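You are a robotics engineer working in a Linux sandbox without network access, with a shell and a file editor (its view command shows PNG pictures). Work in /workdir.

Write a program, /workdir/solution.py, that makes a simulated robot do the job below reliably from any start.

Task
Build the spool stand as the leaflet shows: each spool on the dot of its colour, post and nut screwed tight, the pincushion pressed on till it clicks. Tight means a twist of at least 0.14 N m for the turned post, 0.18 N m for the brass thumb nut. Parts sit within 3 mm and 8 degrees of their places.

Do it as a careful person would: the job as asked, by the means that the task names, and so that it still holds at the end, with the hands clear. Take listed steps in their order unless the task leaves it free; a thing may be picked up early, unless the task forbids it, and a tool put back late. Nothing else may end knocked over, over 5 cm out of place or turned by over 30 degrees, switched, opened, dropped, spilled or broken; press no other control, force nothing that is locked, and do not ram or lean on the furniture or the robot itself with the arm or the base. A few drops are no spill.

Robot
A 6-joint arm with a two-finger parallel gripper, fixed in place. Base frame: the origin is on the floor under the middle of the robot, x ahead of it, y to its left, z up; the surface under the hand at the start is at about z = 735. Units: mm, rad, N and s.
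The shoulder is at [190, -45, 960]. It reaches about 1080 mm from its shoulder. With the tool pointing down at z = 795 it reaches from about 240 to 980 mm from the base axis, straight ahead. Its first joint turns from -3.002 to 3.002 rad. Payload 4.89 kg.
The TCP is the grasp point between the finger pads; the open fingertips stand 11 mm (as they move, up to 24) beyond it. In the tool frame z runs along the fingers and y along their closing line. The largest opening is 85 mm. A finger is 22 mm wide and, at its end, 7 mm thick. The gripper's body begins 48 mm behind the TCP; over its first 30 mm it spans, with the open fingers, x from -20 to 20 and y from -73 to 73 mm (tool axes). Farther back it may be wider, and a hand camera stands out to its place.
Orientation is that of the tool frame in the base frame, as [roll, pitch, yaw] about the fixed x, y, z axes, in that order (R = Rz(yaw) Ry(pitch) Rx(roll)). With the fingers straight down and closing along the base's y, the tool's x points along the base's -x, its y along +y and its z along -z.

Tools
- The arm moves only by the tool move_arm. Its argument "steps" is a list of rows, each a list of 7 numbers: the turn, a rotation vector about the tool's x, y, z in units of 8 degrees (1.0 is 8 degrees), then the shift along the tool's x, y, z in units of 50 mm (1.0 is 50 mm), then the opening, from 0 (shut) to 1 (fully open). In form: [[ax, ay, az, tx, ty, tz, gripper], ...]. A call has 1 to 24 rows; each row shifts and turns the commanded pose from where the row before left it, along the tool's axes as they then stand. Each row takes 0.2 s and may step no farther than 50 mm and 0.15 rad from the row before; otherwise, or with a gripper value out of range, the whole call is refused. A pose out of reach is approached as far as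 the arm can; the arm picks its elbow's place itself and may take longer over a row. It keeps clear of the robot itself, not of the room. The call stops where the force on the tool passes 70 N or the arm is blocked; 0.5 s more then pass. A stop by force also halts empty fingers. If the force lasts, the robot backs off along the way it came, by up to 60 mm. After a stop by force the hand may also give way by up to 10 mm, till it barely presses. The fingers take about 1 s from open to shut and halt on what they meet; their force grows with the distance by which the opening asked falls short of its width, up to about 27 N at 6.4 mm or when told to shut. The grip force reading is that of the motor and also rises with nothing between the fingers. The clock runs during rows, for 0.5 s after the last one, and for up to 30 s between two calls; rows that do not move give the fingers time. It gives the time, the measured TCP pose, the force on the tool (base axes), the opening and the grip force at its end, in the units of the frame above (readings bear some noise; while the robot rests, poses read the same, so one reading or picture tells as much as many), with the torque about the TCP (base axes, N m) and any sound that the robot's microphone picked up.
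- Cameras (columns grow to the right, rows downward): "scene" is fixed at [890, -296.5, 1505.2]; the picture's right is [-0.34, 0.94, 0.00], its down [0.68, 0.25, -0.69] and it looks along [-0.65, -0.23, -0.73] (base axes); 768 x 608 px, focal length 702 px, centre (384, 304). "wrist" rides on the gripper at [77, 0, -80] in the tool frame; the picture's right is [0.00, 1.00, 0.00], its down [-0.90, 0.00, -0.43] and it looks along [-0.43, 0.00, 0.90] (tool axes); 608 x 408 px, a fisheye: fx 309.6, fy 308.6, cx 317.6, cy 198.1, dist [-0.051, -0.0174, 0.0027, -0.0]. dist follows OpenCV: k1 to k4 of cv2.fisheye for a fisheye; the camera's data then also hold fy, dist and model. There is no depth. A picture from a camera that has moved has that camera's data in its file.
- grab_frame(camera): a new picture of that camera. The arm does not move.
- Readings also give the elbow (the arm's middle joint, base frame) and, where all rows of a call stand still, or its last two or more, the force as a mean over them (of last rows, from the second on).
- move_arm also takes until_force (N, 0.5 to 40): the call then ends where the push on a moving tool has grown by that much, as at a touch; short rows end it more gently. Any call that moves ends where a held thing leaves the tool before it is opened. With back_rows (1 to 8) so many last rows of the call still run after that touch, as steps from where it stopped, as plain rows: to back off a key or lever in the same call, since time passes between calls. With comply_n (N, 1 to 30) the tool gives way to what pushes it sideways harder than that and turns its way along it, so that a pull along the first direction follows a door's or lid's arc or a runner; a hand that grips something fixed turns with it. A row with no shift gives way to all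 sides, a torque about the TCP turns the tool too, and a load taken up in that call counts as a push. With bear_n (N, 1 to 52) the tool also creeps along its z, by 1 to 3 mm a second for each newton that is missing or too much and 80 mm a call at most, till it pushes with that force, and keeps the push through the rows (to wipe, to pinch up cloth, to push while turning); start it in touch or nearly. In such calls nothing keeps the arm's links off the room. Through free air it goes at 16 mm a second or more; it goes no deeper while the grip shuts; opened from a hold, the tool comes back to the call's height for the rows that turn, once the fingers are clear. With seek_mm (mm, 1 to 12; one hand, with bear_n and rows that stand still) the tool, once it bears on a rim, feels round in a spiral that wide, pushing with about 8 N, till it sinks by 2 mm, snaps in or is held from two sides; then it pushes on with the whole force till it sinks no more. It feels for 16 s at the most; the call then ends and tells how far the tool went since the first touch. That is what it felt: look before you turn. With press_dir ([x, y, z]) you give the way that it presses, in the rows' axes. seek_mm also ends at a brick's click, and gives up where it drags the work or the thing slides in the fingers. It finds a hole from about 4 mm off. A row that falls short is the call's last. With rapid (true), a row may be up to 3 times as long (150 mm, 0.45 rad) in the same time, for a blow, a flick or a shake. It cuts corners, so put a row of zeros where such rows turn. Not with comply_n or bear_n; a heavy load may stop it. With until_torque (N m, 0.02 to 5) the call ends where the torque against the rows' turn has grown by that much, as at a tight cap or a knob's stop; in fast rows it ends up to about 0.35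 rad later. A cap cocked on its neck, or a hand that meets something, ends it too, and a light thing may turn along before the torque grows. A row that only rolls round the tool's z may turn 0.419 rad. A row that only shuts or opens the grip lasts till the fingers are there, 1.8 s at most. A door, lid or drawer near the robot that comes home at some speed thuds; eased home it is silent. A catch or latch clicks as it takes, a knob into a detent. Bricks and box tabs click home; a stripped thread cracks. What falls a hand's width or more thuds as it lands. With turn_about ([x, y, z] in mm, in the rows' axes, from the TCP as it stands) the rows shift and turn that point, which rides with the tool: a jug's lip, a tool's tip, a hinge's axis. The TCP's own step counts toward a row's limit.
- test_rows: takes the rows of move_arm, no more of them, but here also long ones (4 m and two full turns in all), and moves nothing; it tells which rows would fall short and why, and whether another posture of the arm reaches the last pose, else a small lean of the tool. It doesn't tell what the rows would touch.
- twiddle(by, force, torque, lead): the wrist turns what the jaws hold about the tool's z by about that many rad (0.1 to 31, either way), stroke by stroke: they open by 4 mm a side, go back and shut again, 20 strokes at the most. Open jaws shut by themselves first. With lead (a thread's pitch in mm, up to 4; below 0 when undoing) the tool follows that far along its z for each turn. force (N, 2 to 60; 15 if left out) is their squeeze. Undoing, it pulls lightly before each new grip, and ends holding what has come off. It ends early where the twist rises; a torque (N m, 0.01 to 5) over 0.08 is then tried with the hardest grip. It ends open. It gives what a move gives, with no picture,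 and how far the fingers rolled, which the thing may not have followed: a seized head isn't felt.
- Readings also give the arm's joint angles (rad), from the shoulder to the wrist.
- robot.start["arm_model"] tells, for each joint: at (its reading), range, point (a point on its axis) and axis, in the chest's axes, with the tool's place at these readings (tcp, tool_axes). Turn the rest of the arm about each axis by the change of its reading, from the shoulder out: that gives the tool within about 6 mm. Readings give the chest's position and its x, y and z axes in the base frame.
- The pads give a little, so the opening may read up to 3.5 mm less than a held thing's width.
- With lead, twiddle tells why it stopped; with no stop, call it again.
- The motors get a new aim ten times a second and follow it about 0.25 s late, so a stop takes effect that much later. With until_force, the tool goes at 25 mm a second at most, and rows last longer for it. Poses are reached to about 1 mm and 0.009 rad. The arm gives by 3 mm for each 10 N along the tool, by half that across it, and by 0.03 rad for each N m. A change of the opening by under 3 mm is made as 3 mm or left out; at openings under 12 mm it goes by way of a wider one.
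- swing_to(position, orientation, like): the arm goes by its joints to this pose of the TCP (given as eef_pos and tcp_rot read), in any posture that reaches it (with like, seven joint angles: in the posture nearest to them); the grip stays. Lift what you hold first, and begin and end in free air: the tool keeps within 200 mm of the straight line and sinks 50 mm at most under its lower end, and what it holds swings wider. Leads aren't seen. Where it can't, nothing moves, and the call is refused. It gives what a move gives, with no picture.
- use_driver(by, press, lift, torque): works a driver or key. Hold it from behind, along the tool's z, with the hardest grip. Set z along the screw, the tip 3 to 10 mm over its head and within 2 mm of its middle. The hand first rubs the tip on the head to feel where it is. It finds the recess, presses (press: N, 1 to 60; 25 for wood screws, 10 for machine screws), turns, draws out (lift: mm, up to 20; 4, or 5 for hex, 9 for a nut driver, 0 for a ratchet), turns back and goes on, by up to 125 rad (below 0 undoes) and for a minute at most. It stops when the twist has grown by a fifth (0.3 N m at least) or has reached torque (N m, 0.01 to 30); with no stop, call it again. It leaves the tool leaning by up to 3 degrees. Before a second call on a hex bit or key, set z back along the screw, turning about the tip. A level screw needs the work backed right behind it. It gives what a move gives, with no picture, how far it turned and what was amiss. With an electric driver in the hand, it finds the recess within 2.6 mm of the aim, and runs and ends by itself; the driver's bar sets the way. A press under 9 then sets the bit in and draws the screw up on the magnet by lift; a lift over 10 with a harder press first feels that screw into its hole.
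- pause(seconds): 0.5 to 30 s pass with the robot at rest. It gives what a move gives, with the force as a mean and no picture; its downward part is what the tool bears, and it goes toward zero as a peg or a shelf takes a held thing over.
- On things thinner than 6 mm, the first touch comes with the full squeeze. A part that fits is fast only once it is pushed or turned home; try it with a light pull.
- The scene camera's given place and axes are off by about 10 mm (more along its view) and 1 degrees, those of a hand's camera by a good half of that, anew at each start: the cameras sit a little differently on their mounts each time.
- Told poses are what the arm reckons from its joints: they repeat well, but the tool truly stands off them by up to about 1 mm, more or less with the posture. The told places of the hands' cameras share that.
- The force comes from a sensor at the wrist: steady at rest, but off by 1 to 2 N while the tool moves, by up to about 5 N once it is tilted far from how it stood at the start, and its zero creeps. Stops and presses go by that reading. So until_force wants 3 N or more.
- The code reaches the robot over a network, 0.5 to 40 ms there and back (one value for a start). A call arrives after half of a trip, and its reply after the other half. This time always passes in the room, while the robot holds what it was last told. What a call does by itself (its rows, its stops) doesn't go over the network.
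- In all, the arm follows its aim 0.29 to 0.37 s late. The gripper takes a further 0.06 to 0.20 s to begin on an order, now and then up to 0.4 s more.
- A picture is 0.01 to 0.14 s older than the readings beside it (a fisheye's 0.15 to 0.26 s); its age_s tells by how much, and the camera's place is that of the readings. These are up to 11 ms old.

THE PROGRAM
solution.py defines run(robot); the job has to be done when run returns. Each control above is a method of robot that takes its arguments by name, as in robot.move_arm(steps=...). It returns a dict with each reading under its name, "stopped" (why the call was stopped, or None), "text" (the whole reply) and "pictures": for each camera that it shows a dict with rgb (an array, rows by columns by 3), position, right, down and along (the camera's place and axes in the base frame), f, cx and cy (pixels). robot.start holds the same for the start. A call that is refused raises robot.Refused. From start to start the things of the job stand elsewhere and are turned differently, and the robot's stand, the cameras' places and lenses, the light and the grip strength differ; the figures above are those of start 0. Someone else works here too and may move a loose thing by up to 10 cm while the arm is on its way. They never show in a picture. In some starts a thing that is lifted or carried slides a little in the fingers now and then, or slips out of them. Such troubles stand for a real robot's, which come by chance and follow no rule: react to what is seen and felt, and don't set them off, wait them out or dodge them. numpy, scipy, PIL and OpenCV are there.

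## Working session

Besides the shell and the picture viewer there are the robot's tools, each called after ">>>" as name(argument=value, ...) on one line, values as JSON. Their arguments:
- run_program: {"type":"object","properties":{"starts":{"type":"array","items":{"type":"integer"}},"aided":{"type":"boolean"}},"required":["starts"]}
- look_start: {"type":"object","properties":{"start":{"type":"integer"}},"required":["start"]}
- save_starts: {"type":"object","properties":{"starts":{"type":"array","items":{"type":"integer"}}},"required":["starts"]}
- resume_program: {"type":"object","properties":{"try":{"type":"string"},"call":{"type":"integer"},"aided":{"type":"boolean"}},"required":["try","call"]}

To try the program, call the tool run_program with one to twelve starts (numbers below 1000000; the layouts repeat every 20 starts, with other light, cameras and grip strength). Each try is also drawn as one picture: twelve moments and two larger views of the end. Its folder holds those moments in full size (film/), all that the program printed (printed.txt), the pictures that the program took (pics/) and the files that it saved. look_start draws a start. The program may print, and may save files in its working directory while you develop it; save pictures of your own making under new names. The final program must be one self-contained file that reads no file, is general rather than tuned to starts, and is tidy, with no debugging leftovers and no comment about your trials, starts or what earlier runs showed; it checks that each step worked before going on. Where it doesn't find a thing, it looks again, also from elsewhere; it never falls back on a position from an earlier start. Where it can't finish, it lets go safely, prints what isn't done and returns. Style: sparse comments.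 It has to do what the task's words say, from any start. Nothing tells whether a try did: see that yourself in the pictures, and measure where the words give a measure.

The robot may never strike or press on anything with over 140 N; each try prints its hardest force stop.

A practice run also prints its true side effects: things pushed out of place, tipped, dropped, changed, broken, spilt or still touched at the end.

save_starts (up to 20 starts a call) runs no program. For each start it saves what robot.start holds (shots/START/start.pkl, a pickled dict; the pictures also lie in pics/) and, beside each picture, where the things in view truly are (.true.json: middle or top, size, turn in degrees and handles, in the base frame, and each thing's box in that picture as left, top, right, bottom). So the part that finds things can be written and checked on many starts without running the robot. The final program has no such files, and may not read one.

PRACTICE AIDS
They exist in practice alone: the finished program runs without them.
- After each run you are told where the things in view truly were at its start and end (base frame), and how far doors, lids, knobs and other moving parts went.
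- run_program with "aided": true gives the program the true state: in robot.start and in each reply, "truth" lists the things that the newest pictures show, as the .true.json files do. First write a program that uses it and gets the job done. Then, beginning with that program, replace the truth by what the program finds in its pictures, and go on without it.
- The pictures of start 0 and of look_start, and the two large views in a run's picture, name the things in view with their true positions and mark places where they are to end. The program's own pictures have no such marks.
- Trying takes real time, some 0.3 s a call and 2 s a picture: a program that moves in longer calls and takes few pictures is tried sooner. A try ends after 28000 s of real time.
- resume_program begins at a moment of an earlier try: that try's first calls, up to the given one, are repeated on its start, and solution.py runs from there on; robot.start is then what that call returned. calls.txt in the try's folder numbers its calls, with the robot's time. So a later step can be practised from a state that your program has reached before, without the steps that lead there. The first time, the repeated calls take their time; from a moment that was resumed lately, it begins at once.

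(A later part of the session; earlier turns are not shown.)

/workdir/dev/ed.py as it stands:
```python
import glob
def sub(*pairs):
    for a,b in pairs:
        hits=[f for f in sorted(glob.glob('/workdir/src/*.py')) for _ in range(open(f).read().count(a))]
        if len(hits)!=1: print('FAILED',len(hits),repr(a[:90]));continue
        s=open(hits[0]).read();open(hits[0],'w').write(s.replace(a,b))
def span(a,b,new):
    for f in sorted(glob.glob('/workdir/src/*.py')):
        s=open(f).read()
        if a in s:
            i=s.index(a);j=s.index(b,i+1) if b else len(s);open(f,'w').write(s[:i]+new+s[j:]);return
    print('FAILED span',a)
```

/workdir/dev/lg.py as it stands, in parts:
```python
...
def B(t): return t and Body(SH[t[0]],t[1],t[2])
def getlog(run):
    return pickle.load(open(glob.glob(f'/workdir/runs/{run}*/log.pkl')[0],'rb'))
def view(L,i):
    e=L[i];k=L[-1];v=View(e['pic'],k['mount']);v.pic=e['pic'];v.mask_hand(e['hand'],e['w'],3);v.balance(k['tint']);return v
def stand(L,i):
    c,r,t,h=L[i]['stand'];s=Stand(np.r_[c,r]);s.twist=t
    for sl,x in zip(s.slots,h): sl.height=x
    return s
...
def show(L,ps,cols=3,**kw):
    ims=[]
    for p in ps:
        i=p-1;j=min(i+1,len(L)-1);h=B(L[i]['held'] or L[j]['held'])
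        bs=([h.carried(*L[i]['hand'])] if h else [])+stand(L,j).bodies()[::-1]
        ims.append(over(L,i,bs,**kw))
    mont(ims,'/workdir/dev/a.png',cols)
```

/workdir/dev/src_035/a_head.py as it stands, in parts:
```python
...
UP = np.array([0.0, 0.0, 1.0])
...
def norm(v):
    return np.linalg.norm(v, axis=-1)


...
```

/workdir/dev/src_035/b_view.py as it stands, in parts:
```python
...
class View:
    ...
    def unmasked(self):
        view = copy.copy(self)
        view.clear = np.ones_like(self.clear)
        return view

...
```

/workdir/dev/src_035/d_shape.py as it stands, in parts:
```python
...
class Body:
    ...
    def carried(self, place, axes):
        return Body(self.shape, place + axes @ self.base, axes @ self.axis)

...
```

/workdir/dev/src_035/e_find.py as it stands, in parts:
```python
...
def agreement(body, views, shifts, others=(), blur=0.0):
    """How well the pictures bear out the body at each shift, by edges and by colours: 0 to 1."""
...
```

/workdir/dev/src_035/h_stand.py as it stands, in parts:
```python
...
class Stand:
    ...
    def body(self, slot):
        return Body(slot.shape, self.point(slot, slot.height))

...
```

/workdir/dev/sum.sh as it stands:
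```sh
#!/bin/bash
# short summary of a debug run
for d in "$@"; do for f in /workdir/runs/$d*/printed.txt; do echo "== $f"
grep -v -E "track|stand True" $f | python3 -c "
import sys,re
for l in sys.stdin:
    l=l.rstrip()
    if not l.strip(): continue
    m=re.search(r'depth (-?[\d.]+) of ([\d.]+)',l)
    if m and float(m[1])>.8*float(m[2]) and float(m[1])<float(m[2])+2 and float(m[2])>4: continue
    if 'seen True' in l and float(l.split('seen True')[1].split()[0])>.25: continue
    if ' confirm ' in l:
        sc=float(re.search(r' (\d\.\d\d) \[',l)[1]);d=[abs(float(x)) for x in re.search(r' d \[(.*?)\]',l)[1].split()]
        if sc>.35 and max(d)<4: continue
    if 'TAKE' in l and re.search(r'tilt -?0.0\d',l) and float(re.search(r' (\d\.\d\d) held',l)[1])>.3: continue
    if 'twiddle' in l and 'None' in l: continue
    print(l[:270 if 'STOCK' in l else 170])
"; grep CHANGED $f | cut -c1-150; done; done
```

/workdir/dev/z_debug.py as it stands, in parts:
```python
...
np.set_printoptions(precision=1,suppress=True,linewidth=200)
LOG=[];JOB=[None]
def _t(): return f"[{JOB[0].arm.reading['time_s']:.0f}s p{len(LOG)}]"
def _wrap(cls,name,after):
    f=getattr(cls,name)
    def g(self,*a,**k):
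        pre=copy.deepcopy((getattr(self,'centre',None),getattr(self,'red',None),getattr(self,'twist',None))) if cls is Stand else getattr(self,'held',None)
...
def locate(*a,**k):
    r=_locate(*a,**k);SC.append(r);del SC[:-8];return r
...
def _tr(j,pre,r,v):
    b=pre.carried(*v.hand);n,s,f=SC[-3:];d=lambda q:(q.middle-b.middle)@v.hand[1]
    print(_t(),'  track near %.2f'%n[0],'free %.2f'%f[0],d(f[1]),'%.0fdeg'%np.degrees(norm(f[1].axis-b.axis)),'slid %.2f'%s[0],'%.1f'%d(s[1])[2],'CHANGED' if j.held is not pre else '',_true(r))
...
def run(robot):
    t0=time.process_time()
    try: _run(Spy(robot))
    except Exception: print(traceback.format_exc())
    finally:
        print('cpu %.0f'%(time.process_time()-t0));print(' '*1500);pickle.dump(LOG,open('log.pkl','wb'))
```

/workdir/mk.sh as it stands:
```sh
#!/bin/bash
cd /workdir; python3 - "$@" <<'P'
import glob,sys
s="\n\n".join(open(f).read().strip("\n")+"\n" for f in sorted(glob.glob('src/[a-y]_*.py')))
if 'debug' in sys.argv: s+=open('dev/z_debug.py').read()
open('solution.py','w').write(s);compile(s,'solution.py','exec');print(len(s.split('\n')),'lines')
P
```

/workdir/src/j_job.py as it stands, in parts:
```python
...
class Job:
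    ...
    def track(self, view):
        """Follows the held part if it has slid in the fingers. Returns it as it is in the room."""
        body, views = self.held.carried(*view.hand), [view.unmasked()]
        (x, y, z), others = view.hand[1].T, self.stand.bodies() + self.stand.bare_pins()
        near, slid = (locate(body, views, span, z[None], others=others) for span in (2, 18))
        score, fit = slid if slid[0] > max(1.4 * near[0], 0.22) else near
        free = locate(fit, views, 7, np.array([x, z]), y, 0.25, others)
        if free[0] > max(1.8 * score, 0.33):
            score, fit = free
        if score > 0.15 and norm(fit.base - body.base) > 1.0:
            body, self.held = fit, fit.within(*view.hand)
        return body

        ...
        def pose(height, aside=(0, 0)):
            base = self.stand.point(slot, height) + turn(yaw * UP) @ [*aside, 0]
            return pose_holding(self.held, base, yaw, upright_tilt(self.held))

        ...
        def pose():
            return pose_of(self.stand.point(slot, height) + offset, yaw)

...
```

>>> run_program(starts=[49,30,31,32,34], aided=true)

```text
start 49: the program ran to its end; ended at 1138 s after 663 calls; force stops 0; side effects: none; picture: runs/036_start49/film.png
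truly, at the start (base frame, mm): red wooden spool middle [565.0, -468.0, 755.0], turned 30.0 degrees; orange wooden spool middle [429.0, -472.0, 755.0], turned -91.0 degrees; yellow wooden spool middle [503.0, -746.0, 755.0], turned -27.0 degrees; green wooden spool middle [706.0, -566.0, 755.0], turned -79.0 degrees; blue wooden spool middle [689.0, -507.0, 755.0], turned -132.0 degrees; purple wooden spool middle [745.0, -668.0, 755.0], turned 164.0 degrees; upper tier middle [315.0, -590.0, 747.0], turned -180.0 degrees; wound steel bobbin middle [358.0, -427.0, 741.0], turned -34.0 degrees; wound steel bobbin middle [617.0, -678.0, 741.0], turned -76.0 degrees; wound steel bobbin middle [609.0, -401.0, 741.0], turned -122.0 degrees; wound steel bobbin middle [684.0, -723.0, 741.0], turned -104.0 degrees; china thimble middle [481.0, -472.0, 747.0], turned -176.0 degrees; turned post middle [195.0, -727.0, 750.0], turned 161.0 degrees; brass thumb nut middle [351.0, -495.0, 749.0], turned -174.0 degrees; pincushion top middle [173.0, -445.0, 754.0], turned 55.0 degrees
truly, at the end (base frame, mm): red wooden spool middle [500.0, -530.0, 779.0], turned 29.0 degrees; orange wooden spool middle [452.0, -557.0, 779.0], turned -16.0 degrees; yellow wooden spool middle [452.0, -612.0, 779.0], turned 33.0 degrees; green wooden spool middle [500.0, -640.0, 779.0], turned -19.0 degrees; purple wooden spool middle [548.0, -557.0, 779.0], turned 74.0 degrees; upper tier middle [500.0, -585.0, 857.0], turned 38.0 degrees; wound steel bobbin middle [499.0, -543.0, 858.0], turned -53.0 degrees; wound steel bobbin middle [477.0, -619.0, 858.0], turned -11.0 degrees; wound steel bobbin middle [461.0, -573.0, 858.0], turned -50.0 degrees; wound steel bobbin middle [526.0,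 -618.0, 858.0], turned 165.0 degrees; china thimble middle [540.0, -571.0, 864.0], turned 138.0 degrees; turned post middle [500.0, -585.0, 820.0], turned -22.0 degrees; brass thumb nut middle [500.0, -585.0, 891.0], turned 96.0 degrees; pincushion top middle [500.0, -585.0, 924.0], turned 135.0 degrees; stand foot middle [500.0, -585.0, 763.0], turned 180.0 degrees; spool stand leaflet middle [430.0, -920.0, 868.0], turned -175.0 degrees
5.   754.8] lean 0.0 d [-0.5  0.1  0. ]  err[-1.1  0.   0.8] tilt0
[1107s p117] TAKE pincushion w 46.8 0.62 held [-0.2  0.1 24. ] tilt 0.00 pose [-2.9  0.   0. ]
[1114s p119]   track near 0.59 free 0.61 [-0.3  0.   0.4] 0deg slid 0.59 0.0   err[-1.2  0.1  0.1] tilt0
[1114s p119]   stand True 0.63 [ 499.2 -585.4  757.8] d [-0.1 -0.3  0. ] red 90.0 tw 2.2
[1118s p120]   track near 0.55 free 0.56 [-0.3  0.   0.4] 0deg slid 0.55 0.0   err[-0.4  0.1  0.3] tilt0
[1118s p120]   stand True 0.65 [ 499.5 -585.2  757.9] d [0.3 0.2 0.1] red 90.0 tw 2.2
[1125s p121]   track near 0.56 free 0.58 [-0.3  0.   0.4] 0deg slid 0.56 -0.0   err[-0.7 -0.6  0.2] tilt0
[1125s p121]  depth 8.2 of 9.0 F [-0.1, 1.5, 4.3] off [ 0.5 -0.3  0.8]
[1130s p121]     ['heard: snap'] [-2.0, 6.4, 19.3]
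[1132s p121] PRESS 15.0 True
[1136s p122]   stand True 0.65 [ 499.4 -585.3  757.8] d [-0.1 -0.1 -0.1] red 90.0 tw 2.2
[1136s p122]  seen True 0.72 [-0.2 -0.3  0. ]  err[-0.6 -0.3 -0.7] tilt0
The spool stand is built.
cpu 69

start 30: the program ran to its end; ended at 1179 s after 707 calls; force stops 0; side effects: none; picture: runs/036_start30/film.png
truly, at the start (base frame, mm): red wooden spool middle [535.0, -414.0, 755.0], turned -101.0 degrees; orange wooden spool middle [518.0, -513.0, 755.0], turned -112.0 degrees; yellow wooden spool middle [496.0, -319.0, 755.0], turned 134.0 degrees; green wooden spool middle [468.0, -419.0, 755.0], turned -150.0 degrees; blue wooden spool middle [513.0, -647.0, 755.0], turned -86.0 degrees; purple wooden spool middle [317.0, -607.0, 755.0], turned 137.0 degrees; upper tier middle [156.0, -495.0, 747.0], turned -111.0 degrees; wound steel bobbin middle [372.0, -355.0, 741.0], turned 66.0 degrees; wound steel bobbin middle [594.0, -534.0, 741.0], turned 68.0 degrees; wound steel bobbin middle [268.0, -358.0, 741.0], turned -82.0 degrees; wound steel bobbin middle [313.0, -335.0, 741.0], turned -84.0 degrees; china thimble middle [39.0, -552.0, 747.0], turned 42.0 degrees; turned post middle [138.0, -646.0, 750.0], turned -11.0 degrees; brass thumb nut middle [178.0, -341.0, 749.0], turned 153.0 degrees; pincushion top middle [96.0, -373.0, 754.0], turned 76.0 degrees; stand foot middle [350.0, -485.0, 763.0], turned 180.0 degrees
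truly, at the end (base frame, mm): red wooden spool middle [351.0, -431.0, 779.0], turned -100.0 degrees; orange wooden spool middle [303.0, -457.0, 779.0], turned -39.0 degrees; yellow wooden spool middle [302.0, -513.0, 779.0], turned 161.0 degrees; green wooden spool middle [350.0, -541.0, 779.0], turned -75.0 degrees; blue wooden spool middle [399.0, -513.0, 779.0], turned -66.0 degrees; purple wooden spool middle [399.0, -457.0, 779.0], turned -134.0 degrees; upper tier middle [350.0, -485.0, 857.0], turned -36.0 degrees; wound steel bobbin middle [350.0, -444.0, 858.0], turned 81.0 degrees; wound steel bobbin middle [375.0, -519.0, 858.0], turned 132.0 degrees; wound steel bobbin middle [311.0, -473.0, 858.0], turned 8.0 degrees; wound steel bobbin middle [326.0, -519.0, 858.0], turned -11.0 degrees; china thimble middle [389.0, -472.0, 864.0], turned 73.0 degrees; turned post middle [350.0, -485.0, 820.0], turned 12.0 degrees; brass thumb nut middle [350.0, -485.0, 891.0], turned 97.0 degrees; pincushion top middle [350.0, -485.0, 924.0], turned 180.0 degrees; stand foot middle [350.0, -485.0, 763.0], turned 180.0 degrees
 96.  -372.2  755.4] lean 0.0 d [-0.2  0.   0. ]  err[-0.   0.8  1.4] tilt0
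[1146s p122] TAKE pincushion w 47.5 0.61 held [-0.2  0.9 24.5] tilt 0.00 pose [-2.9  0.   0. ]
[1154s p124]   track near 0.60 free 0.62 [-0.4  0.   0.6] 0deg slid 0.60 0.1   err[-0.   1.3  1.3] tilt1
[1154s p124]   stand True 0.60 [ 350.3 -484.9  758.5] d [0.7 0.  0.5] red 90.1 tw 1.5
[1158s p125]   track near 0.61 free 0.64 [-0.4 -0.   0.6] 0deg slid 0.61 -0.0   err[0.1 1.4 1.2] tilt1
[1158s p125]   stand True 0.62 [ 350.6 -484.8  758.8] d [0.3 0.  0.3] red 90.1 tw 1.5
[1166s p126]   track near 0.62 free 0.63 [-0.4 -0.   0.6] 0deg slid 0.62 0.0   err[-0.2  0.6  1.1] tilt1
[1166s p126]  depth 8.2 of 9.0 F [0.2, -0.5, 0.1] off [-0.4  0.3  0.8]
[1171s p126]     ['heard: snap'] [-2.2, 3.1, 18.0]
[1173s p126] PRESS 17.9 True
[1176s p127]   stand True 0.57 [ 350.8 -485.3  758.5] d [ 0.2 -0.4 -0.3] red 90.1 tw 1.5
[1176s p127]  seen True 0.70 [0.1 0.8 0. ]  err[ 0.8 -0.3 -0. ] tilt0
The spool stand is built.
cpu 67

start 31: the program ran to its end; ended at 1118 s after 657 calls; force stops 0; side effects: none; picture: runs/036_start31/film.png
truly, at the start (base frame, mm): red wooden spool middle [652.0, -724.0, 755.0], turned 32.0 degrees; orange wooden spool middle [630.0, -525.0, 755.0], turned -82.0 degrees; yellow wooden spool middle [527.0, -750.0, 755.0], turned -133.0 degrees; green wooden spool middle [605.0, -629.0, 755.0], turned 164.0 degrees; blue wooden spool middle [364.0, -762.0, 755.0], turned 19.0 degrees; purple wooden spool middle [437.0, -483.0, 755.0], turned -150.0 degrees; upper tier middle [237.0, -620.0, 747.0], turned -73.0 degrees; wound steel bobbin middle [686.0, -648.0, 741.0], turned 11.0 degrees; wound steel bobbin middle [565.0, -564.0, 741.0], turned 52.0 degrees; wound steel bobbin middle [607.0, -435.0, 741.0], turned 166.0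 degrees; wound steel bobbin middle [644.0, -793.0, 741.0], turned 12.0 degrees; china thimble middle [199.0, -775.0, 747.0], turned 174.0 degrees; turned post middle [167.0, -840.0, 750.0], turned 101.0 degrees; brass thumb nut middle [286.0, -755.0, 749.0], turned -156.0 degrees; pincushion top middle [226.0, -493.0, 754.0], turned 55.0 degrees; grooved post middle [85.0, -620.0, 806.0], turned 180.0 degrees
truly, at the end (base frame, mm): red wooden spool middle [451.0, -580.0, 779.0], turned 33.0 degrees; orange wooden spool middle [404.0, -607.0, 779.0], turned -8.0 degrees; yellow wooden spool middle [402.0, -662.0, 779.0], turned -73.0 degrees; green wooden spool middle [450.0, -689.0, 779.0], turned -121.0 degrees; blue wooden spool middle [498.0, -663.0, 779.0], turned 63.0 degrees; purple wooden spool middle [499.0, -607.0, 779.0], turned -105.0 degrees; upper tier middle [450.0, -635.0, 857.0], turned 35.0 degrees; wound steel bobbin middle [474.0, -669.0, 858.0], turned 92.0 degrees; wound steel bobbin middle [451.0, -594.0, 858.0], turned 52.0 degrees; wound steel bobbin middle [426.0, -668.0, 858.0], turned -119.0 degrees; wound steel bobbin middle [411.0, -622.0, 858.0], turned 57.0 degrees; china thimble middle [490.0, -623.0, 864.0], turned -139.0 degrees; turned post middle [451.0, -635.0, 820.0], turned 14.0 degrees; brass thumb nut middle [451.0, -635.0, 891.0], turned 108.0 degrees; pincushion top middle [451.0, -635.0, 924.0], turned 135.0 degrees; stand foot middle [451.0, -635.0, 763.0], turned 179.0 degrees
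  753.7] lean 0.0 d [-0.5  0.2  0. ]  err[-1.3 -0.1 -0.3] tilt0
[1085s p118] TAKE pincushion w 46.7 0.65 held [-0.1 -0.1 24.5] tilt 0.00 pose [-2.9  0.   0. ]
[1092s p120]   track near 0.55 free 0.56 [-0.2  0.   0.2] 0deg slid 0.55 -0.0   err[-0.6 -0.7 -1.2] tilt0
[1092s p120]   stand True 0.67 [ 449.8 -635.1  756.5] d [ 0.5 -0.1 -0. ] red 89.3 tw 0.2
[1096s p121]   track near 0.55 free 0.56 [-0.1  0.   0.1] 0deg slid 0.55 -0.1   err[-0.7  0.2 -0.8] tilt0
[1096s p121]   stand True 0.69 [ 449.9 -635.   756.5] d [0.1 0.1 0.1] red 89.3 tw 0.2
[1104s p122]   track near 0.58 free 0.58 [-0.3 -0.   0.1] 1deg slid 0.58 -0.1   err[-0.3 -0.4 -1.3] tilt0
[1104s p122]  depth 8.3 of 9.0 F [1.0, -0.3, -0.1] off [ 0.4 -0.2  0.7]
[1110s p122]     ['heard: snap'] [-0.9, 4.2, 22.0]
[1112s p122] PRESS 22.1 True
[1115s p123]   stand True 0.66 [ 449.9 -635.1  756.5] d [ 0.1 -0.1 -0. ] red 89.3 tw 0.2
[1115s p123]  seen True 0.70 [ 0.1 -0.   0. ]  err[-1.1 -0.1 -2. ] tilt0
The spool stand is built.
cpu 66

start 32: the program ran to its end; ended at 1169 s after 695 calls; force stops 0; side effects: none; picture: runs/036_start32/film.png
truly, at the start (base frame, mm): red wooden spool middle [686.0, -389.0, 755.0], turned 11.0 degrees; orange wooden spool middle [560.0, -524.0, 755.0], turned 84.0 degrees; yellow wooden spool middle [651.0, -624.0, 755.0], turned -95.0 degrees; green wooden spool middle [404.0, -396.0, 755.0], turned 173.0 degrees; blue wooden spool middle [550.0, -376.0, 755.0], turned 36.0 degrees; purple wooden spool middle [590.0, -602.0, 755.0], turned -22.0 degrees; upper tier middle [197.0, -482.0, 747.0], turned 49.0 degrees; wound steel bobbin middle [662.0, -453.0, 741.0], turned -58.0 degrees; wound steel bobbin middle [462.0, -354.0, 741.0], turned -113.0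 degrees; wound steel bobbin middle [624.0, -380.0, 741.0], turned 166.0 degrees; wound steel bobbin middle [708.0, -343.0, 741.0], turned -129.0 degrees; china thimble middle [577.0, -464.0, 747.0], turned -74.0 degrees; turned post middle [290.0, -625.0, 750.0], turned 153.0 degrees; brass thumb nut middle [452.0, -677.0, 749.0], turned 6.0 degrees; pincushion top middle [338.0, -356.0, 754.0], turned -126.0 degrees; stand foot middle [450.0, -535.0, 763.0], turned 180.0 degrees
truly, at the end (base frame, mm): red wooden spool middle [447.0, -472.0, 779.0], turned 15.0 degrees; orange wooden spool middle [398.0, -499.0, 779.0], turned 98.0 degrees; yellow wooden spool middle [398.0, -555.0, 779.0], turned -35.0 degrees; green wooden spool middle [445.0, -582.0, 779.0], turned -142.0 degrees; blue wooden spool middle [493.0, -556.0, 779.0], turned 110.0 degrees; purple wooden spool middle [494.0, -501.0, 779.0], turned 59.0 degrees; upper tier middle [445.0, -528.0, 857.0], turned 108.0 degrees; wound steel bobbin middle [406.0, -515.0, 858.0], turned 19.0 degrees; wound steel bobbin middle [445.0, -486.0, 858.0], turned -131.0 degrees; wound steel bobbin middle [421.0, -562.0, 858.0], turned -120.0 degrees; wound steel bobbin middle [469.0, -562.0, 858.0], turned -54.0 degrees; china thimble middle [485.0, -515.0, 864.0], turned -14.0 degrees; turned post middle [446.0, -528.0, 820.0], turned 21.0 degrees; brass thumb nut middle [446.0, -528.0, 891.0], turned 106.0 degrees; pincushion top middle [446.0, -528.0, 924.0], turned -45.0 degrees; stand foot middle [446.0, -528.0, 763.0], turned 179.0 degrees
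red 89.5 tw 1.1
[1147s p127]   track near 0.60 free 0.62 [-0.8 -0.   0.5] 5deg slid 0.60 0.1   err[ 1.5 -0.5 -0. ] tilt0
[1147s p127]   stand True 0.69 [ 446.5 -528.3  757.9] d [ 0.1 -0.2 -0. ] red 89.5 tw 1.1
[1153s p128]   track near 0.63 free 0.64 [-0.2  0.   0.4] 0deg slid 0.63 0.1   err[0.7 0.1 0.5] tilt0
[1153s p128]  depth 1.9 of 9.0 F [0.7, 2.3, 0.9] off [0.5 0.2 7.1]
[1153s p128]    stop: stopped in row 2: it sank and bears again, or is held from two sides; the commanded pose is now the measured one [445.8, -529.2, 929.9]
[1157s p129]   track near 0.62 free 0.63 [-0.2 -0.   0.3] 0deg slid 0.62 0.0   err[ 1.7 -0.   0.3] tilt0
[1157s p129]  depth 8.0 of 9.0 F [0.5, -0.8, 0.8] off [-0.3  0.2  1. ]
[1162s p129]     ['heard: snap'] [-1.1, 3.6, 19.9]
[1164s p129] PRESS 19.099999999999998 True
[1167s p130]   stand True 0.67 [ 446.5 -528.3  758.1] d [-0.   0.1  0.2] red 89.5 tw 1.1
[1167s p130]  seen True 0.69 [0.2 0.3 0. ]  err[ 0.5 -0.3 -0.5] tilt0
The spool stand is built.
cpu 69

start 34: the program ran to its end; ended at 1118 s after 702 calls; force stops 0; side effects: none; picture: runs/036_start34/film.png
truly, at the start (base frame, mm): red wooden spool middle [492.0, -314.0, 755.0], turned -128.0 degrees; orange wooden spool middle [463.0, -622.0, 755.0], turned -127.0 degrees; yellow wooden spool middle [569.0, -535.0, 755.0], turned -31.0 degrees; green wooden spool middle [663.0, -410.0, 755.0], turned -162.0 degrees; blue wooden spool middle [665.0, -317.0, 755.0], turned -120.0 degrees; purple wooden spool middle [567.0, -420.0, 755.0], turned 92.0 degrees; upper tier middle [206.0, -517.0, 747.0], turned 8.0 degrees; wound steel bobbin middle [688.0, -608.0, 741.0], turned -86.0 degrees; wound steel bobbin middle [679.0, -506.0, 741.0], turned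 -86.0 degrees; wound steel bobbin middle [623.0, -579.0, 741.0], turned -31.0 degrees; wound steel bobbin middle [558.0, -607.0, 741.0], turned -121.0 degrees; china thimble middle [425.0, -356.0, 747.0], turned 22.0 degrees; turned post middle [306.0, -652.0, 750.0], turned 98.0 degrees; brass thumb nut middle [101.0, -395.0, 749.0], turned -149.0 degrees; pincushion top middle [329.0, -360.0, 754.0], turned -169.0 degrees; stand foot middle [450.0, -485.0, 763.0], turned 180.0 degrees
truly, at the end (base frame, mm): red wooden spool middle [451.0, -429.0, 779.0], turned -128.0 degrees; orange wooden spool middle [402.0, -457.0, 779.0], turned -52.0 degrees; green wooden spool middle [449.0, -540.0, 779.0], turned -103.0 degrees; blue wooden spool middle [497.0, -513.0, 779.0], turned -59.0 degrees; purple wooden spool middle [498.0, -457.0, 779.0], turned 107.0 degrees; upper tier middle [450.0, -485.0, 857.0], turned 109.0 degrees; wound steel bobbin middle [474.0, -519.0, 858.0], turned -9.0 degrees; wound steel bobbin middle [449.0, -444.0, 858.0], turned -89.0 degrees; wound steel bobbin middle [410.0, -473.0, 858.0], turned 44.0 degrees; wound steel bobbin middle [426.0, -519.0, 858.0], turned -45.0 degrees; china thimble middle [489.0, -471.0, 864.0], turned 68.0 degrees; turned post middle [450.0, -485.0, 820.0], turned 16.0 degrees; brass thumb nut middle [450.0, -485.0, 891.0], turned 98.0 degrees; pincushion top middle [450.0, -485.0, 924.0], turned -90.0 degrees; stand foot middle [450.0, -485.0, 763.0], turned 179.0 degrees; spool stand leaflet middle [455.0, -833.0, 868.0], turned 177.0 degrees
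 754.4] lean 0.0 d [-0.3  0.2  0. ]  err[ 0.1 -1.   0.4] tilt0
[1088s p115] TAKE pincushion w 47.6 0.62 held [ 0.  -0.5 25.1] tilt -0.00 pose [-2.9 -0.   0. ]
[1095s p117]   track near 0.55 free 0.56 [-0.4 -0.   0.3] 1deg slid 0.55 -0.0   err[ 0.4 -1.  -0.2] tilt0
[1095s p117]   stand True 0.64 [ 450.  -486.3  757.5] d [0.5 0.2 0.7] red 89.9 tw 2.2
[1099s p118]   track near 0.59 free 0.60 [-0.2 -0.   0.2] 0deg slid 0.59 -0.1   err[ 0.7 -1.2 -0.3] tilt0
[1099s p118]   stand True 0.63 [ 450.3 -486.4  757.5] d [ 0.3 -0.1  0. ] red 89.9 tw 2.2
[1106s p119]   track near 0.62 free 0.62 [-0.2 -0.   0.2] 0deg slid 0.62 -0.1   err[ 0.1 -1.5 -0.7] tilt0
[1106s p119]  depth 8.6 of 9.0 F [-0.2, -0.8, 1.0] off [ 0.1 -0.2  0.4]
[1111s p119]     ['heard: snap'] [-2.0, 3.9, 20.8]
[1113s p119] PRESS 19.8 True
[1116s p120]   stand True 0.62 [ 450.1 -486.3  757.5] d [-0.2  0.1  0. ] red 89.9 tw 2.2
[1116s p120]  seen True 0.69 [-0.4  0.1  0. ]  err[ 0.1 -1.3 -1. ] tilt0
The spool stand is built.
cpu 62
```

```bash
cd /workdir; dev/sum.sh 036 | cut -c1-165 | grep -v -E "STOCK|TWIST|snap|PRESS|TAKE (post|nut)|SET DOWN|twiddle" | head -70
```

```text
== /workdir/runs/036_start30/printed.txt
0.00 0.21 0.23 0.21 0.23 0.25 0.22 0.20 0.09 0.10 0.26 0.36 [328s p23] TIGHT 0.36
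[418s p38]    stop: stopped in row 4: the held thing left the tool; the commanded pose is now the measured one [426.5, -388.6, 881.5]
yellow spool: the yellow spool slipped out
[695s p82]  depth 4.5 of 3.8 F [0.6, 2.2, 0.2] off [-1.2  0.4 -0.7]
-0.01 0.12 0.13 0.15 0.14 0.14 0.13 0.16 0.17 0.18 0.17 0.16 0.24 0.28 0.34 [948s p87] TIGHT 0.35
[1111s p116] TAKE thimble w 18.0 0.60 held [ 4.5  1.  29.1] tilt -0.30 pose [-3.4 -0.3 -0. ]
The spool stand is built.
cpu 67
== /workdir/runs/036_start31/printed.txt
0.00 0.12 0.17 0.17 0.18 0.19 0.23 0.23 0.23 0.23 0.30 [295s p21] TIGHT 0.30
[311s p24] TAKE red spool w 29.9 0.44 held [ 8.4  0.  39.1] tilt -0.30 pose [-1.6 -0.3  0. ]
[633s p75]  depth 0.3 of 3.8 F [-1.6, -1.1, -2.5] off [-1.1  0.   3.5]
[633s p75]    stop: stopped in row 2: it sank and bears again, or is held from two sides; the commanded pose is now the measured one [447.1, -619.8, 908.9]
[644s p76]  depth 3.9 of 3.8 F [-3.4, -2.8, -1.9] off [-1.5  1.2 -0.1]
-0.00 0.14 0.14 0.15 0.16 0.17 0.17 0.17 0.23 0.31 [879s p81] TIGHT 0.32
[933s p92] TAKE bobbin w 19.7 0.57 held [ 3.  -0.1 28.3] tilt -0.30 pose [-1.  -0.3  0. ]
[948s p95]  depth 0.5 of 17.2 F [-0.3, -1.7, 0.2] off [ 0.8 -0.1 16.7]
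[1037s p110]  seen True 0.22 [0.  0.7 0. ]  err[-0.9 -0.9 -2.7] tilt0
The spool stand is built.
cpu 66
== /workdir/runs/036_start32/printed.txt
post: the post is not where it was
[137s p20]   TOUCH [ 2.  -3.7 14.7] [0.4, 0.8, 0.4] [-1.3 -0.8  0. ]
[143s p22]  depth -12.6 of 5.5 F [0.4, 1.8, -1.2] off [ 4.4  0.3 18.1]
[162s p23]  depth -12.3 of 5.5 F [-5.9, -0.6, 8.5] off [ 5.7 -3.8 17.8]
[163s p23]   TOUCH [-3.4 -6.3  5.8] [0.1, 1.9, -0.3] [-1.3 -0.8 -0. ]
[168s p25]  depth -5.3 of 5.5 F [0.0, -2.0, -4.5] off [-3.5 -0.3 10.8]
-0.01 0.08 0.13 0.14 0.16 0.16 0.18 0.20 0.19 0.23 0.28 [368s p29] TIGHT 0.29
[626s p71]  depth 11.7 of 35.3 F [0.7, -0.2, -0.4] off [-0.4  0.5 23.6]
[626s p71]    stop: stopped in row 2: it sank and bears again, or is held from two sides; the commanded pose is now the measured one [445.0, -527.6, 877.6]
[707s p84]  depth 4.0 of 3.8 F [0.6, 1.5, 0.6] off [-1.2  0.2 -0.2]
0.01 0.14 0.13 0.15 0.16 0.17 0.18 0.17 0.19 0.18 0.24 0.32 0.36 [948s p89] TIGHT 0.35
[1153s p128]  depth 1.9 of 9.0 F [0.7, 2.3, 0.9] off [0.5 0.2 7.1]
[1153s p128]    stop: stopped in row 2: it sank and bears again, or is held from two sides; the commanded pose is now the measured one [445.8, -529.2, 929.9]
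The spool stand is built.
cpu 69
[135s p20]   track near 0.13 free 0.23 [-1.5  0.  10.8] 1deg slid 0.23 9.7 CHANGED  err[ 3.2 -6.6 24.8] tilt0
[138s p21]   track near 0.24 free 0.22 [-2.1 -0.   3.4] 3deg slid 0.24 1.5 CHANGED  err[ 3.3 -7.5 23.6] tilt0
[164s p24]   track near 0.16 free 0.37 [ 7.4 -0.   4.9] 5deg slid 0.16 12.5 CHANGED  err[ 1.5 -2.1  7.7] tilt0
[168s p25]   track near 0.22 free 0.36 [7.4 0.  3.1] 3deg slid 0.28 15.9 CHANGED  err[ 0.5 -0.5  9.7] tilt0
[187s p26]   track near 0.17 free 0.42 [5.4 0.  8.7] 1deg slid 0.29 15.4 CHANGED  err[  4.4 -10.2  -1.9] tilt3
[391s p34]   track near 0.60 free 0.59 [0.7 0.  0.5] 1deg slid 0.59 1.2 CHANGED  err[ 1.2 -1.  -1. ] tilt0
[635s p72]   track near 0.30 free 0.41 [-1.1  0.  -0.6] 0deg slid 0.30 -1.5 CHANGED  err[ 1.   1.2 -0.9] tilt0
== /workdir/runs/036_start34/printed.txt
[117s p18]  depth 4.3 of 5.5 F [1.3, 2.1, 2.3] off [-2.7  0.2  1.2]
0.02 0.13 0.13 0.16 0.18 0.20 0.19 0.22 0.24 0.21 0.19 0.09 0.17 0.23 0.22 0.28 0.38 [314s p21] TIGHT 0.36
[628s p73]  depth 4.0 of 3.8 F [0.4, 2.0, 2.4] off [-0.4 -0.  -0.2]
-0.00 0.18 0.19 0.22 0.17 0.24 0.29 0.29 0.29 0.27 0.23 0.22 0.21 0.21 0.15 0.12 0.19 [897s p80] TIGHT 0.29
The spool stand is built.
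cpu 62
[117s p18]   track near 0.31 free 0.29 [-0.5  0.   0.4] 1deg slid 0.31 -2.6 CHANGED  err[-0.7  1.8 -0.2] tilt0
== /workdir/runs/036_start49/printed.txt
0.03 0.15 0.15 0.17 0.18 0.19 0.20 0.23 0.22 0.23 0.24 0.31 0.32 [332s p23] TIGHT 0.29
[544s p56] TAKE purple spool w 28.8 0.52 held [-8.9  0.1 38.8] tilt 0.30 pose [-3.4  0.3 -0. ]
[662s p75]  depth 3.8 of 3.8 F [-1.2, 2.9, -0.1] off [-0.5  0.3  0. ]
0.04 0.21 0.22 0.24 0.25 0.25 0.24 0.24 0.36 [908s p82] TIGHT 0.32
[1033s p105] TAKE bobbin w 19.5 0.30 held [-2.9 -0.  28.1] tilt 0.30 pose [ 1.3  0.3 -0. ]
The spool stand is built.
cpu 69
```

```bash
cd /workdir; sed -n 2,26p runs/036_start32/printed.txt | cut -c1-175 | grep -v STOCK; cd dev; python3 - <<'E'
from lg import *
L=getlog('036_start32')
show(L,[18,19,20,21,22,24],3,size=260,k=1.6)
for p in range(17,27): print(p,[ (t['centre'],t['tilt']) for t in L[p-1]['truth'] if 'turned post' in t['name']],L[p-1]['hand'][0],L[p-1]['w'])
E
```

```text
post: the post is not where it was
[120s p18]  confirm post 0.54 [ 214.  -664.3  749.7] lean 1.6 d [0.2 0.4 0. ]  err[ 1.  -0.3 -0.3] tilt90
[126s p19] TAKE post w 30.0 0.39 held [38.7 -0.1 56.7] tilt -0.79 pose [ 0.9  0.8 -0. ]
[135s p20]   track near 0.13 free 0.23 [-1.5  0.  10.8] 1deg slid 0.23 9.7 CHANGED  err[ 3.2 -6.6 24.8] tilt0
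[135s p20]   stand True 0.78 [ 451.1 -535.   758.3] d [0.1 0.2 0.1] red 90.0 tw 0.0
[137s p20]   TOUCH [ 2.  -3.7 14.7] [0.4, 0.8, 0.4] [-1.3 -0.8  0. ]
[138s p21]   track near 0.24 free 0.22 [-2.1 -0.   3.4] 3deg slid 0.24 1.5 CHANGED  err[ 3.3 -7.5 23.6] tilt0
[138s p21]   stand True 0.76 [ 452.1 -531.1  758.3] d [1.  3.9 0. ] red 92.2 tw 0.0
[143s p22]   track near 0.14 free 0.28 [ 5.  -0.   2.1] 10deg slid 0.12 10.4   err[ 2. -3. 17.] tilt0
[143s p22]  depth -12.6 of 5.5 F [0.4, 1.8, -1.2] off [ 4.4  0.3 18.1]
[162s p23]   track near 0.12 free 0.28 [6.1 0.  2.2] 10deg slid 0.16 15.1   err[ 2.2 -3.4 16.6] tilt0
[162s p23]  depth -12.3 of 5.5 F [-5.9, -0.6, 8.5] off [ 5.7 -3.8 17.8]
[163s p23]   TOUCH [-3.4 -6.3  5.8] [0.1, 1.9, -0.3] [-1.3 -0.8 -0. ]
[164s p24]   track near 0.16 free 0.37 [ 7.4 -0.   4.9] 5deg slid 0.16 12.5 CHANGED  err[ 1.5 -2.1  7.7] tilt0
[164s p24]   stand True 0.78 [ 447.7 -531.2  758.3] d [-4.4 -0.1  0. ] red 90.4 tw 0.0
[168s p25]   track near 0.22 free 0.36 [7.4 0.  3.1] 3deg slid 0.28 15.9 CHANGED  err[ 0.5 -0.5  9.7] tilt0
[168s p25]  depth -5.3 of 5.5 F [0.0, -2.0, -4.5] off [-3.5 -0.3 10.8]
[187s p26]   track near 0.17 free 0.42 [5.4 0.  8.7] 1deg slid 0.29 15.4 CHANGED  err[  4.4 -10.2  -1.9] tilt3
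[187s p26]  depth 6.3 of 5.5 F [-1.5, -1.8, 6.6] off [ 5.9  0.8 -0.8]
[191s p27]   stand True 0.81 [ 446.2 -527.5  758.1] d [-1.6  3.7 -0.2] red 89.6 tw 0.0
[191s p27]  seen True 0.44 [-0.2  2.5  0. ]  err[ 0.2  0.5 -1.3] tilt0
[197s p28]   stand True 0.85 [ 446.6 -527.5  758.3] d [ 0.4 -0.   0.3] red 89.6 tw 0.0
[200s p28] twiddle 18.326 None [446.5, -528.1, 848.3]
[270s p28] twiddle 6.667 the twist at the wrist rose to the torque asked for [446.0, -527.7, 848.0]
17 [([213.0, -664.0, 750.0], 90)] [ 274.86 -630.83  909.59] 0.0
18 [([213.0, -664.0, 750.0], 90)] [ 218.61 -658.99  816.94] 44.7
19 [([214.0, -665.0, 750.0], 90)] [ 218.43 -658.72  762.44] 30.0
20 [([450.0, -535.0, 825.0], 0)] [ 448.45 -522.46  863.73] 29.1
21 [([451.0, -531.0, 825.0], 0)] [ 449.02 -518.23  863.42] 29.1
22 [([451.0, -531.0, 825.0], 0)] [ 447.87 -513.54  856.58] 28.8
23 [([447.0, -531.0, 825.0], 0)] [ 443.44 -513.64  855.48] 28.8
24 [([447.0, -531.0, 825.0], 0)] [ 443.45 -513.62  855.49] 28.8
25 [([446.0, -527.0, 825.0], 0)] [ 442.05 -509.28  854.42] 28.8
26 [([446.0, -525.0, 825.0], 3)] [ 440.92 -505.69  852.13] 28.8
```

View /workdir/dev/a.png

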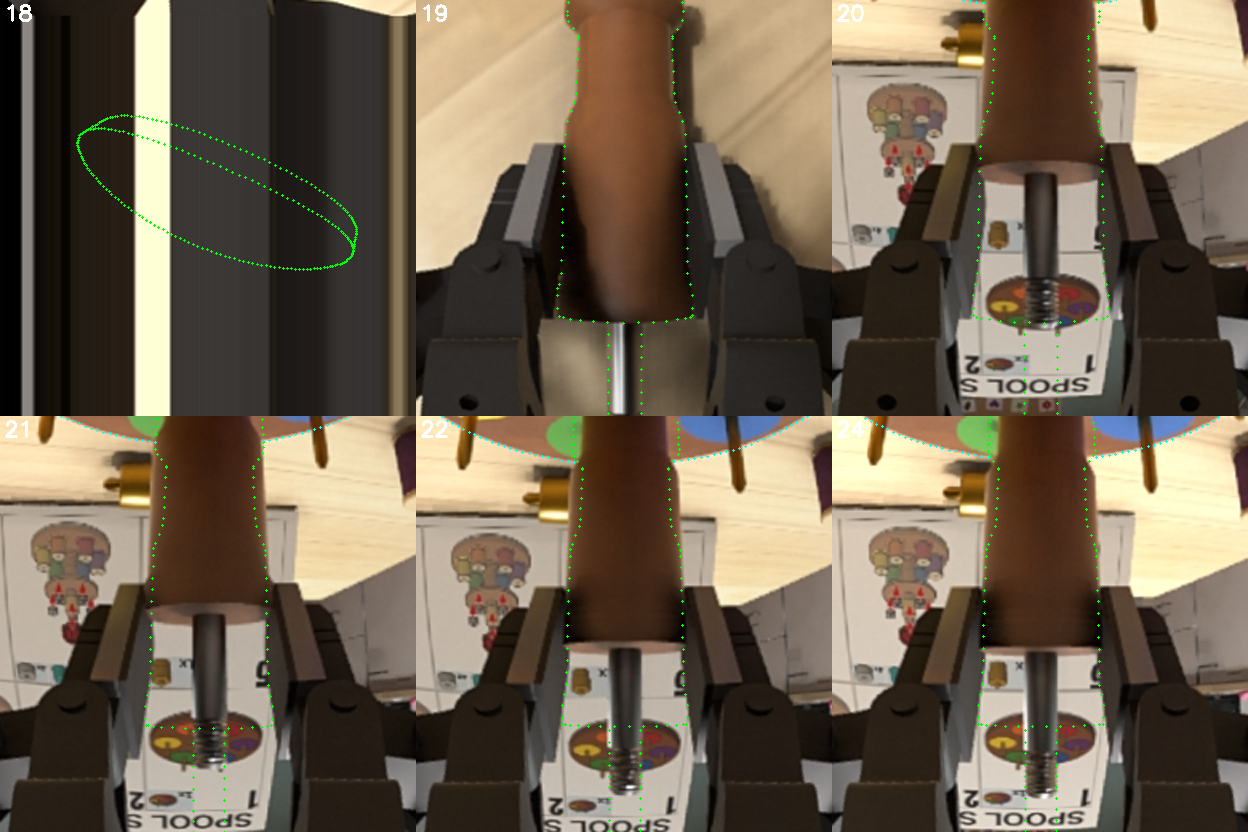

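```bash
cd /workdir/dev; cat > e9.py <<'E'
from ed import *
sub(('''        near, slid = (locate(body, views, span, z[None], others=others) for span in (2, 18))
''','''        ways = (2, z), (18, z), (max(18, 0.35 * body.shape.height), UP)
        near, *slides = (locate(body, views, span, way[None], others=others) for span, way in ways)
        slid = max(slides, key=lambda fit: fit[0])
'''))
E
python3 e9.py; sed -i 's/n,s,f=SC\[-3:\];/n,s,s2,f=SC[-4:];s=max(s,s2,key=lambda q:q[0]);/' z_debug.py; cat > t_tr2.py <<'E'
from lg import *
def test(run,ps=None,carry=False):
    L=getlog(run);j=Job.__new__(Job);n=0;h=None
    for p in ps or range(1,len(L)):
        e=L[p-1]
        if not e['held']: continue
        j.held=h if carry and h else B(e['held']);j.stand=stand(L,p-1);v=view(L,p-1);b0=j.held.carried(*v.hand)
        if not ps and abs(v.hand[1][2,2])>0.98: continue
        b=j.track(v);h=j.held;c=[np.array(t['centre']) for t in e['truth'] if b.shape.name.split()[-1] in t['name'] and 'leaflet' not in t['name']]
        c=min(c,key=lambda c:norm(c-b.middle)) if c else b.middle*np.nan;n+=1
        if ps or norm(b.middle-b0.middle)>1.5: print(run,p,b.shape.name,'moved',b.middle-b0.middle,'err',b.middle-c,'%.2f'%agreement(b,[v.unmasked()],np.zeros((1,3)))[0])
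    print(run,n)
test('036_start32',range(20,27),True)
for r in ('036_start30','036_start31','036_start34','036_start49','035_start24','032_start26','032_start39','031_start33','031_start22','031_start25'): test(r)
E
python3 t_tr2.py
```

```text
036_start32 20 post moved [  0.     0.   -33.34] err [ 1.45  0.12 -1.69] 0.45
036_start32 21 post moved [0. 0. 0.] err [ 1.42  0.01 -1.87] 0.42
036_start32 22 post moved [0.   0.   7.53] err [ 0.06  4.32 -1.07] 0.31
036_start32 23 post moved [0. 0. 0.] err [ 0.18  3.27 -1.7 ] 0.34
036_start32 24 post moved [0. 0. 0.] err [-0.12  3.5  -1.82] 0.34
036_start32 25 post moved [ 0.41 -1.57 -1.32] err [ 0.15  0.61 -3.42] 0.30
036_start32 26 post moved [-0.47  1.42  1.19] err [-0.32  3.48 -4.29] 0.24
036_start32 7
036_start30 9
036_start31 15
036_start34 18 post moved [-0.47  1.78  1.82] err [-0.72  1.84 -0.15] 0.31
036_start34 6
036_start49 12
035_start24 16
032_start26 6
032_start39 12
031_start33 6
031_start22 11
031_start25 9
```

```bash
cd /workdir; python3 - <<'E'
s=open('dev/z_debug.py').read()
s=s.replace("LOG=[];JOB=[None]\n","LOG=[];JOB=[None]\nimport builtins,io\nOUT=io.StringIO()\ndef print(*a,**k): builtins.print(*a,**k,file=OUT)\n")
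s=s.replace("print(' '*1500);pickle","open('debug.txt','w').write(OUT.getvalue());builtins.print(*OUT.getvalue().split('\\n')[-3:]);pickle")
open('dev/z_debug.py','w').write(s)
s=open('dev/sum.sh').read().replace('printed.txt','debug.txt');open('dev/sum.sh','w').write(s)
E
cat > dev/s2.sh <<'E'
#!/bin/bash
/workdir/dev/sum.sh "$@" | cut -c1-165 | grep -v -E "STOCK|TWIST|snap|PRESS|TAKE (post|nut)|SET DOWN|twiddle|tilt -?0.(29|30|31) pose|depth (3\.[0-9]|4\.[0-9]) of 3.8|^cpu" | sed -E 's/^[-0-9. ]+(\[.*TIGHT)/\1/; s/; the commanded pose.*//'
E
chmod +x dev/s2.sh; ./mk.sh debug
```

```text
1913 lines
```

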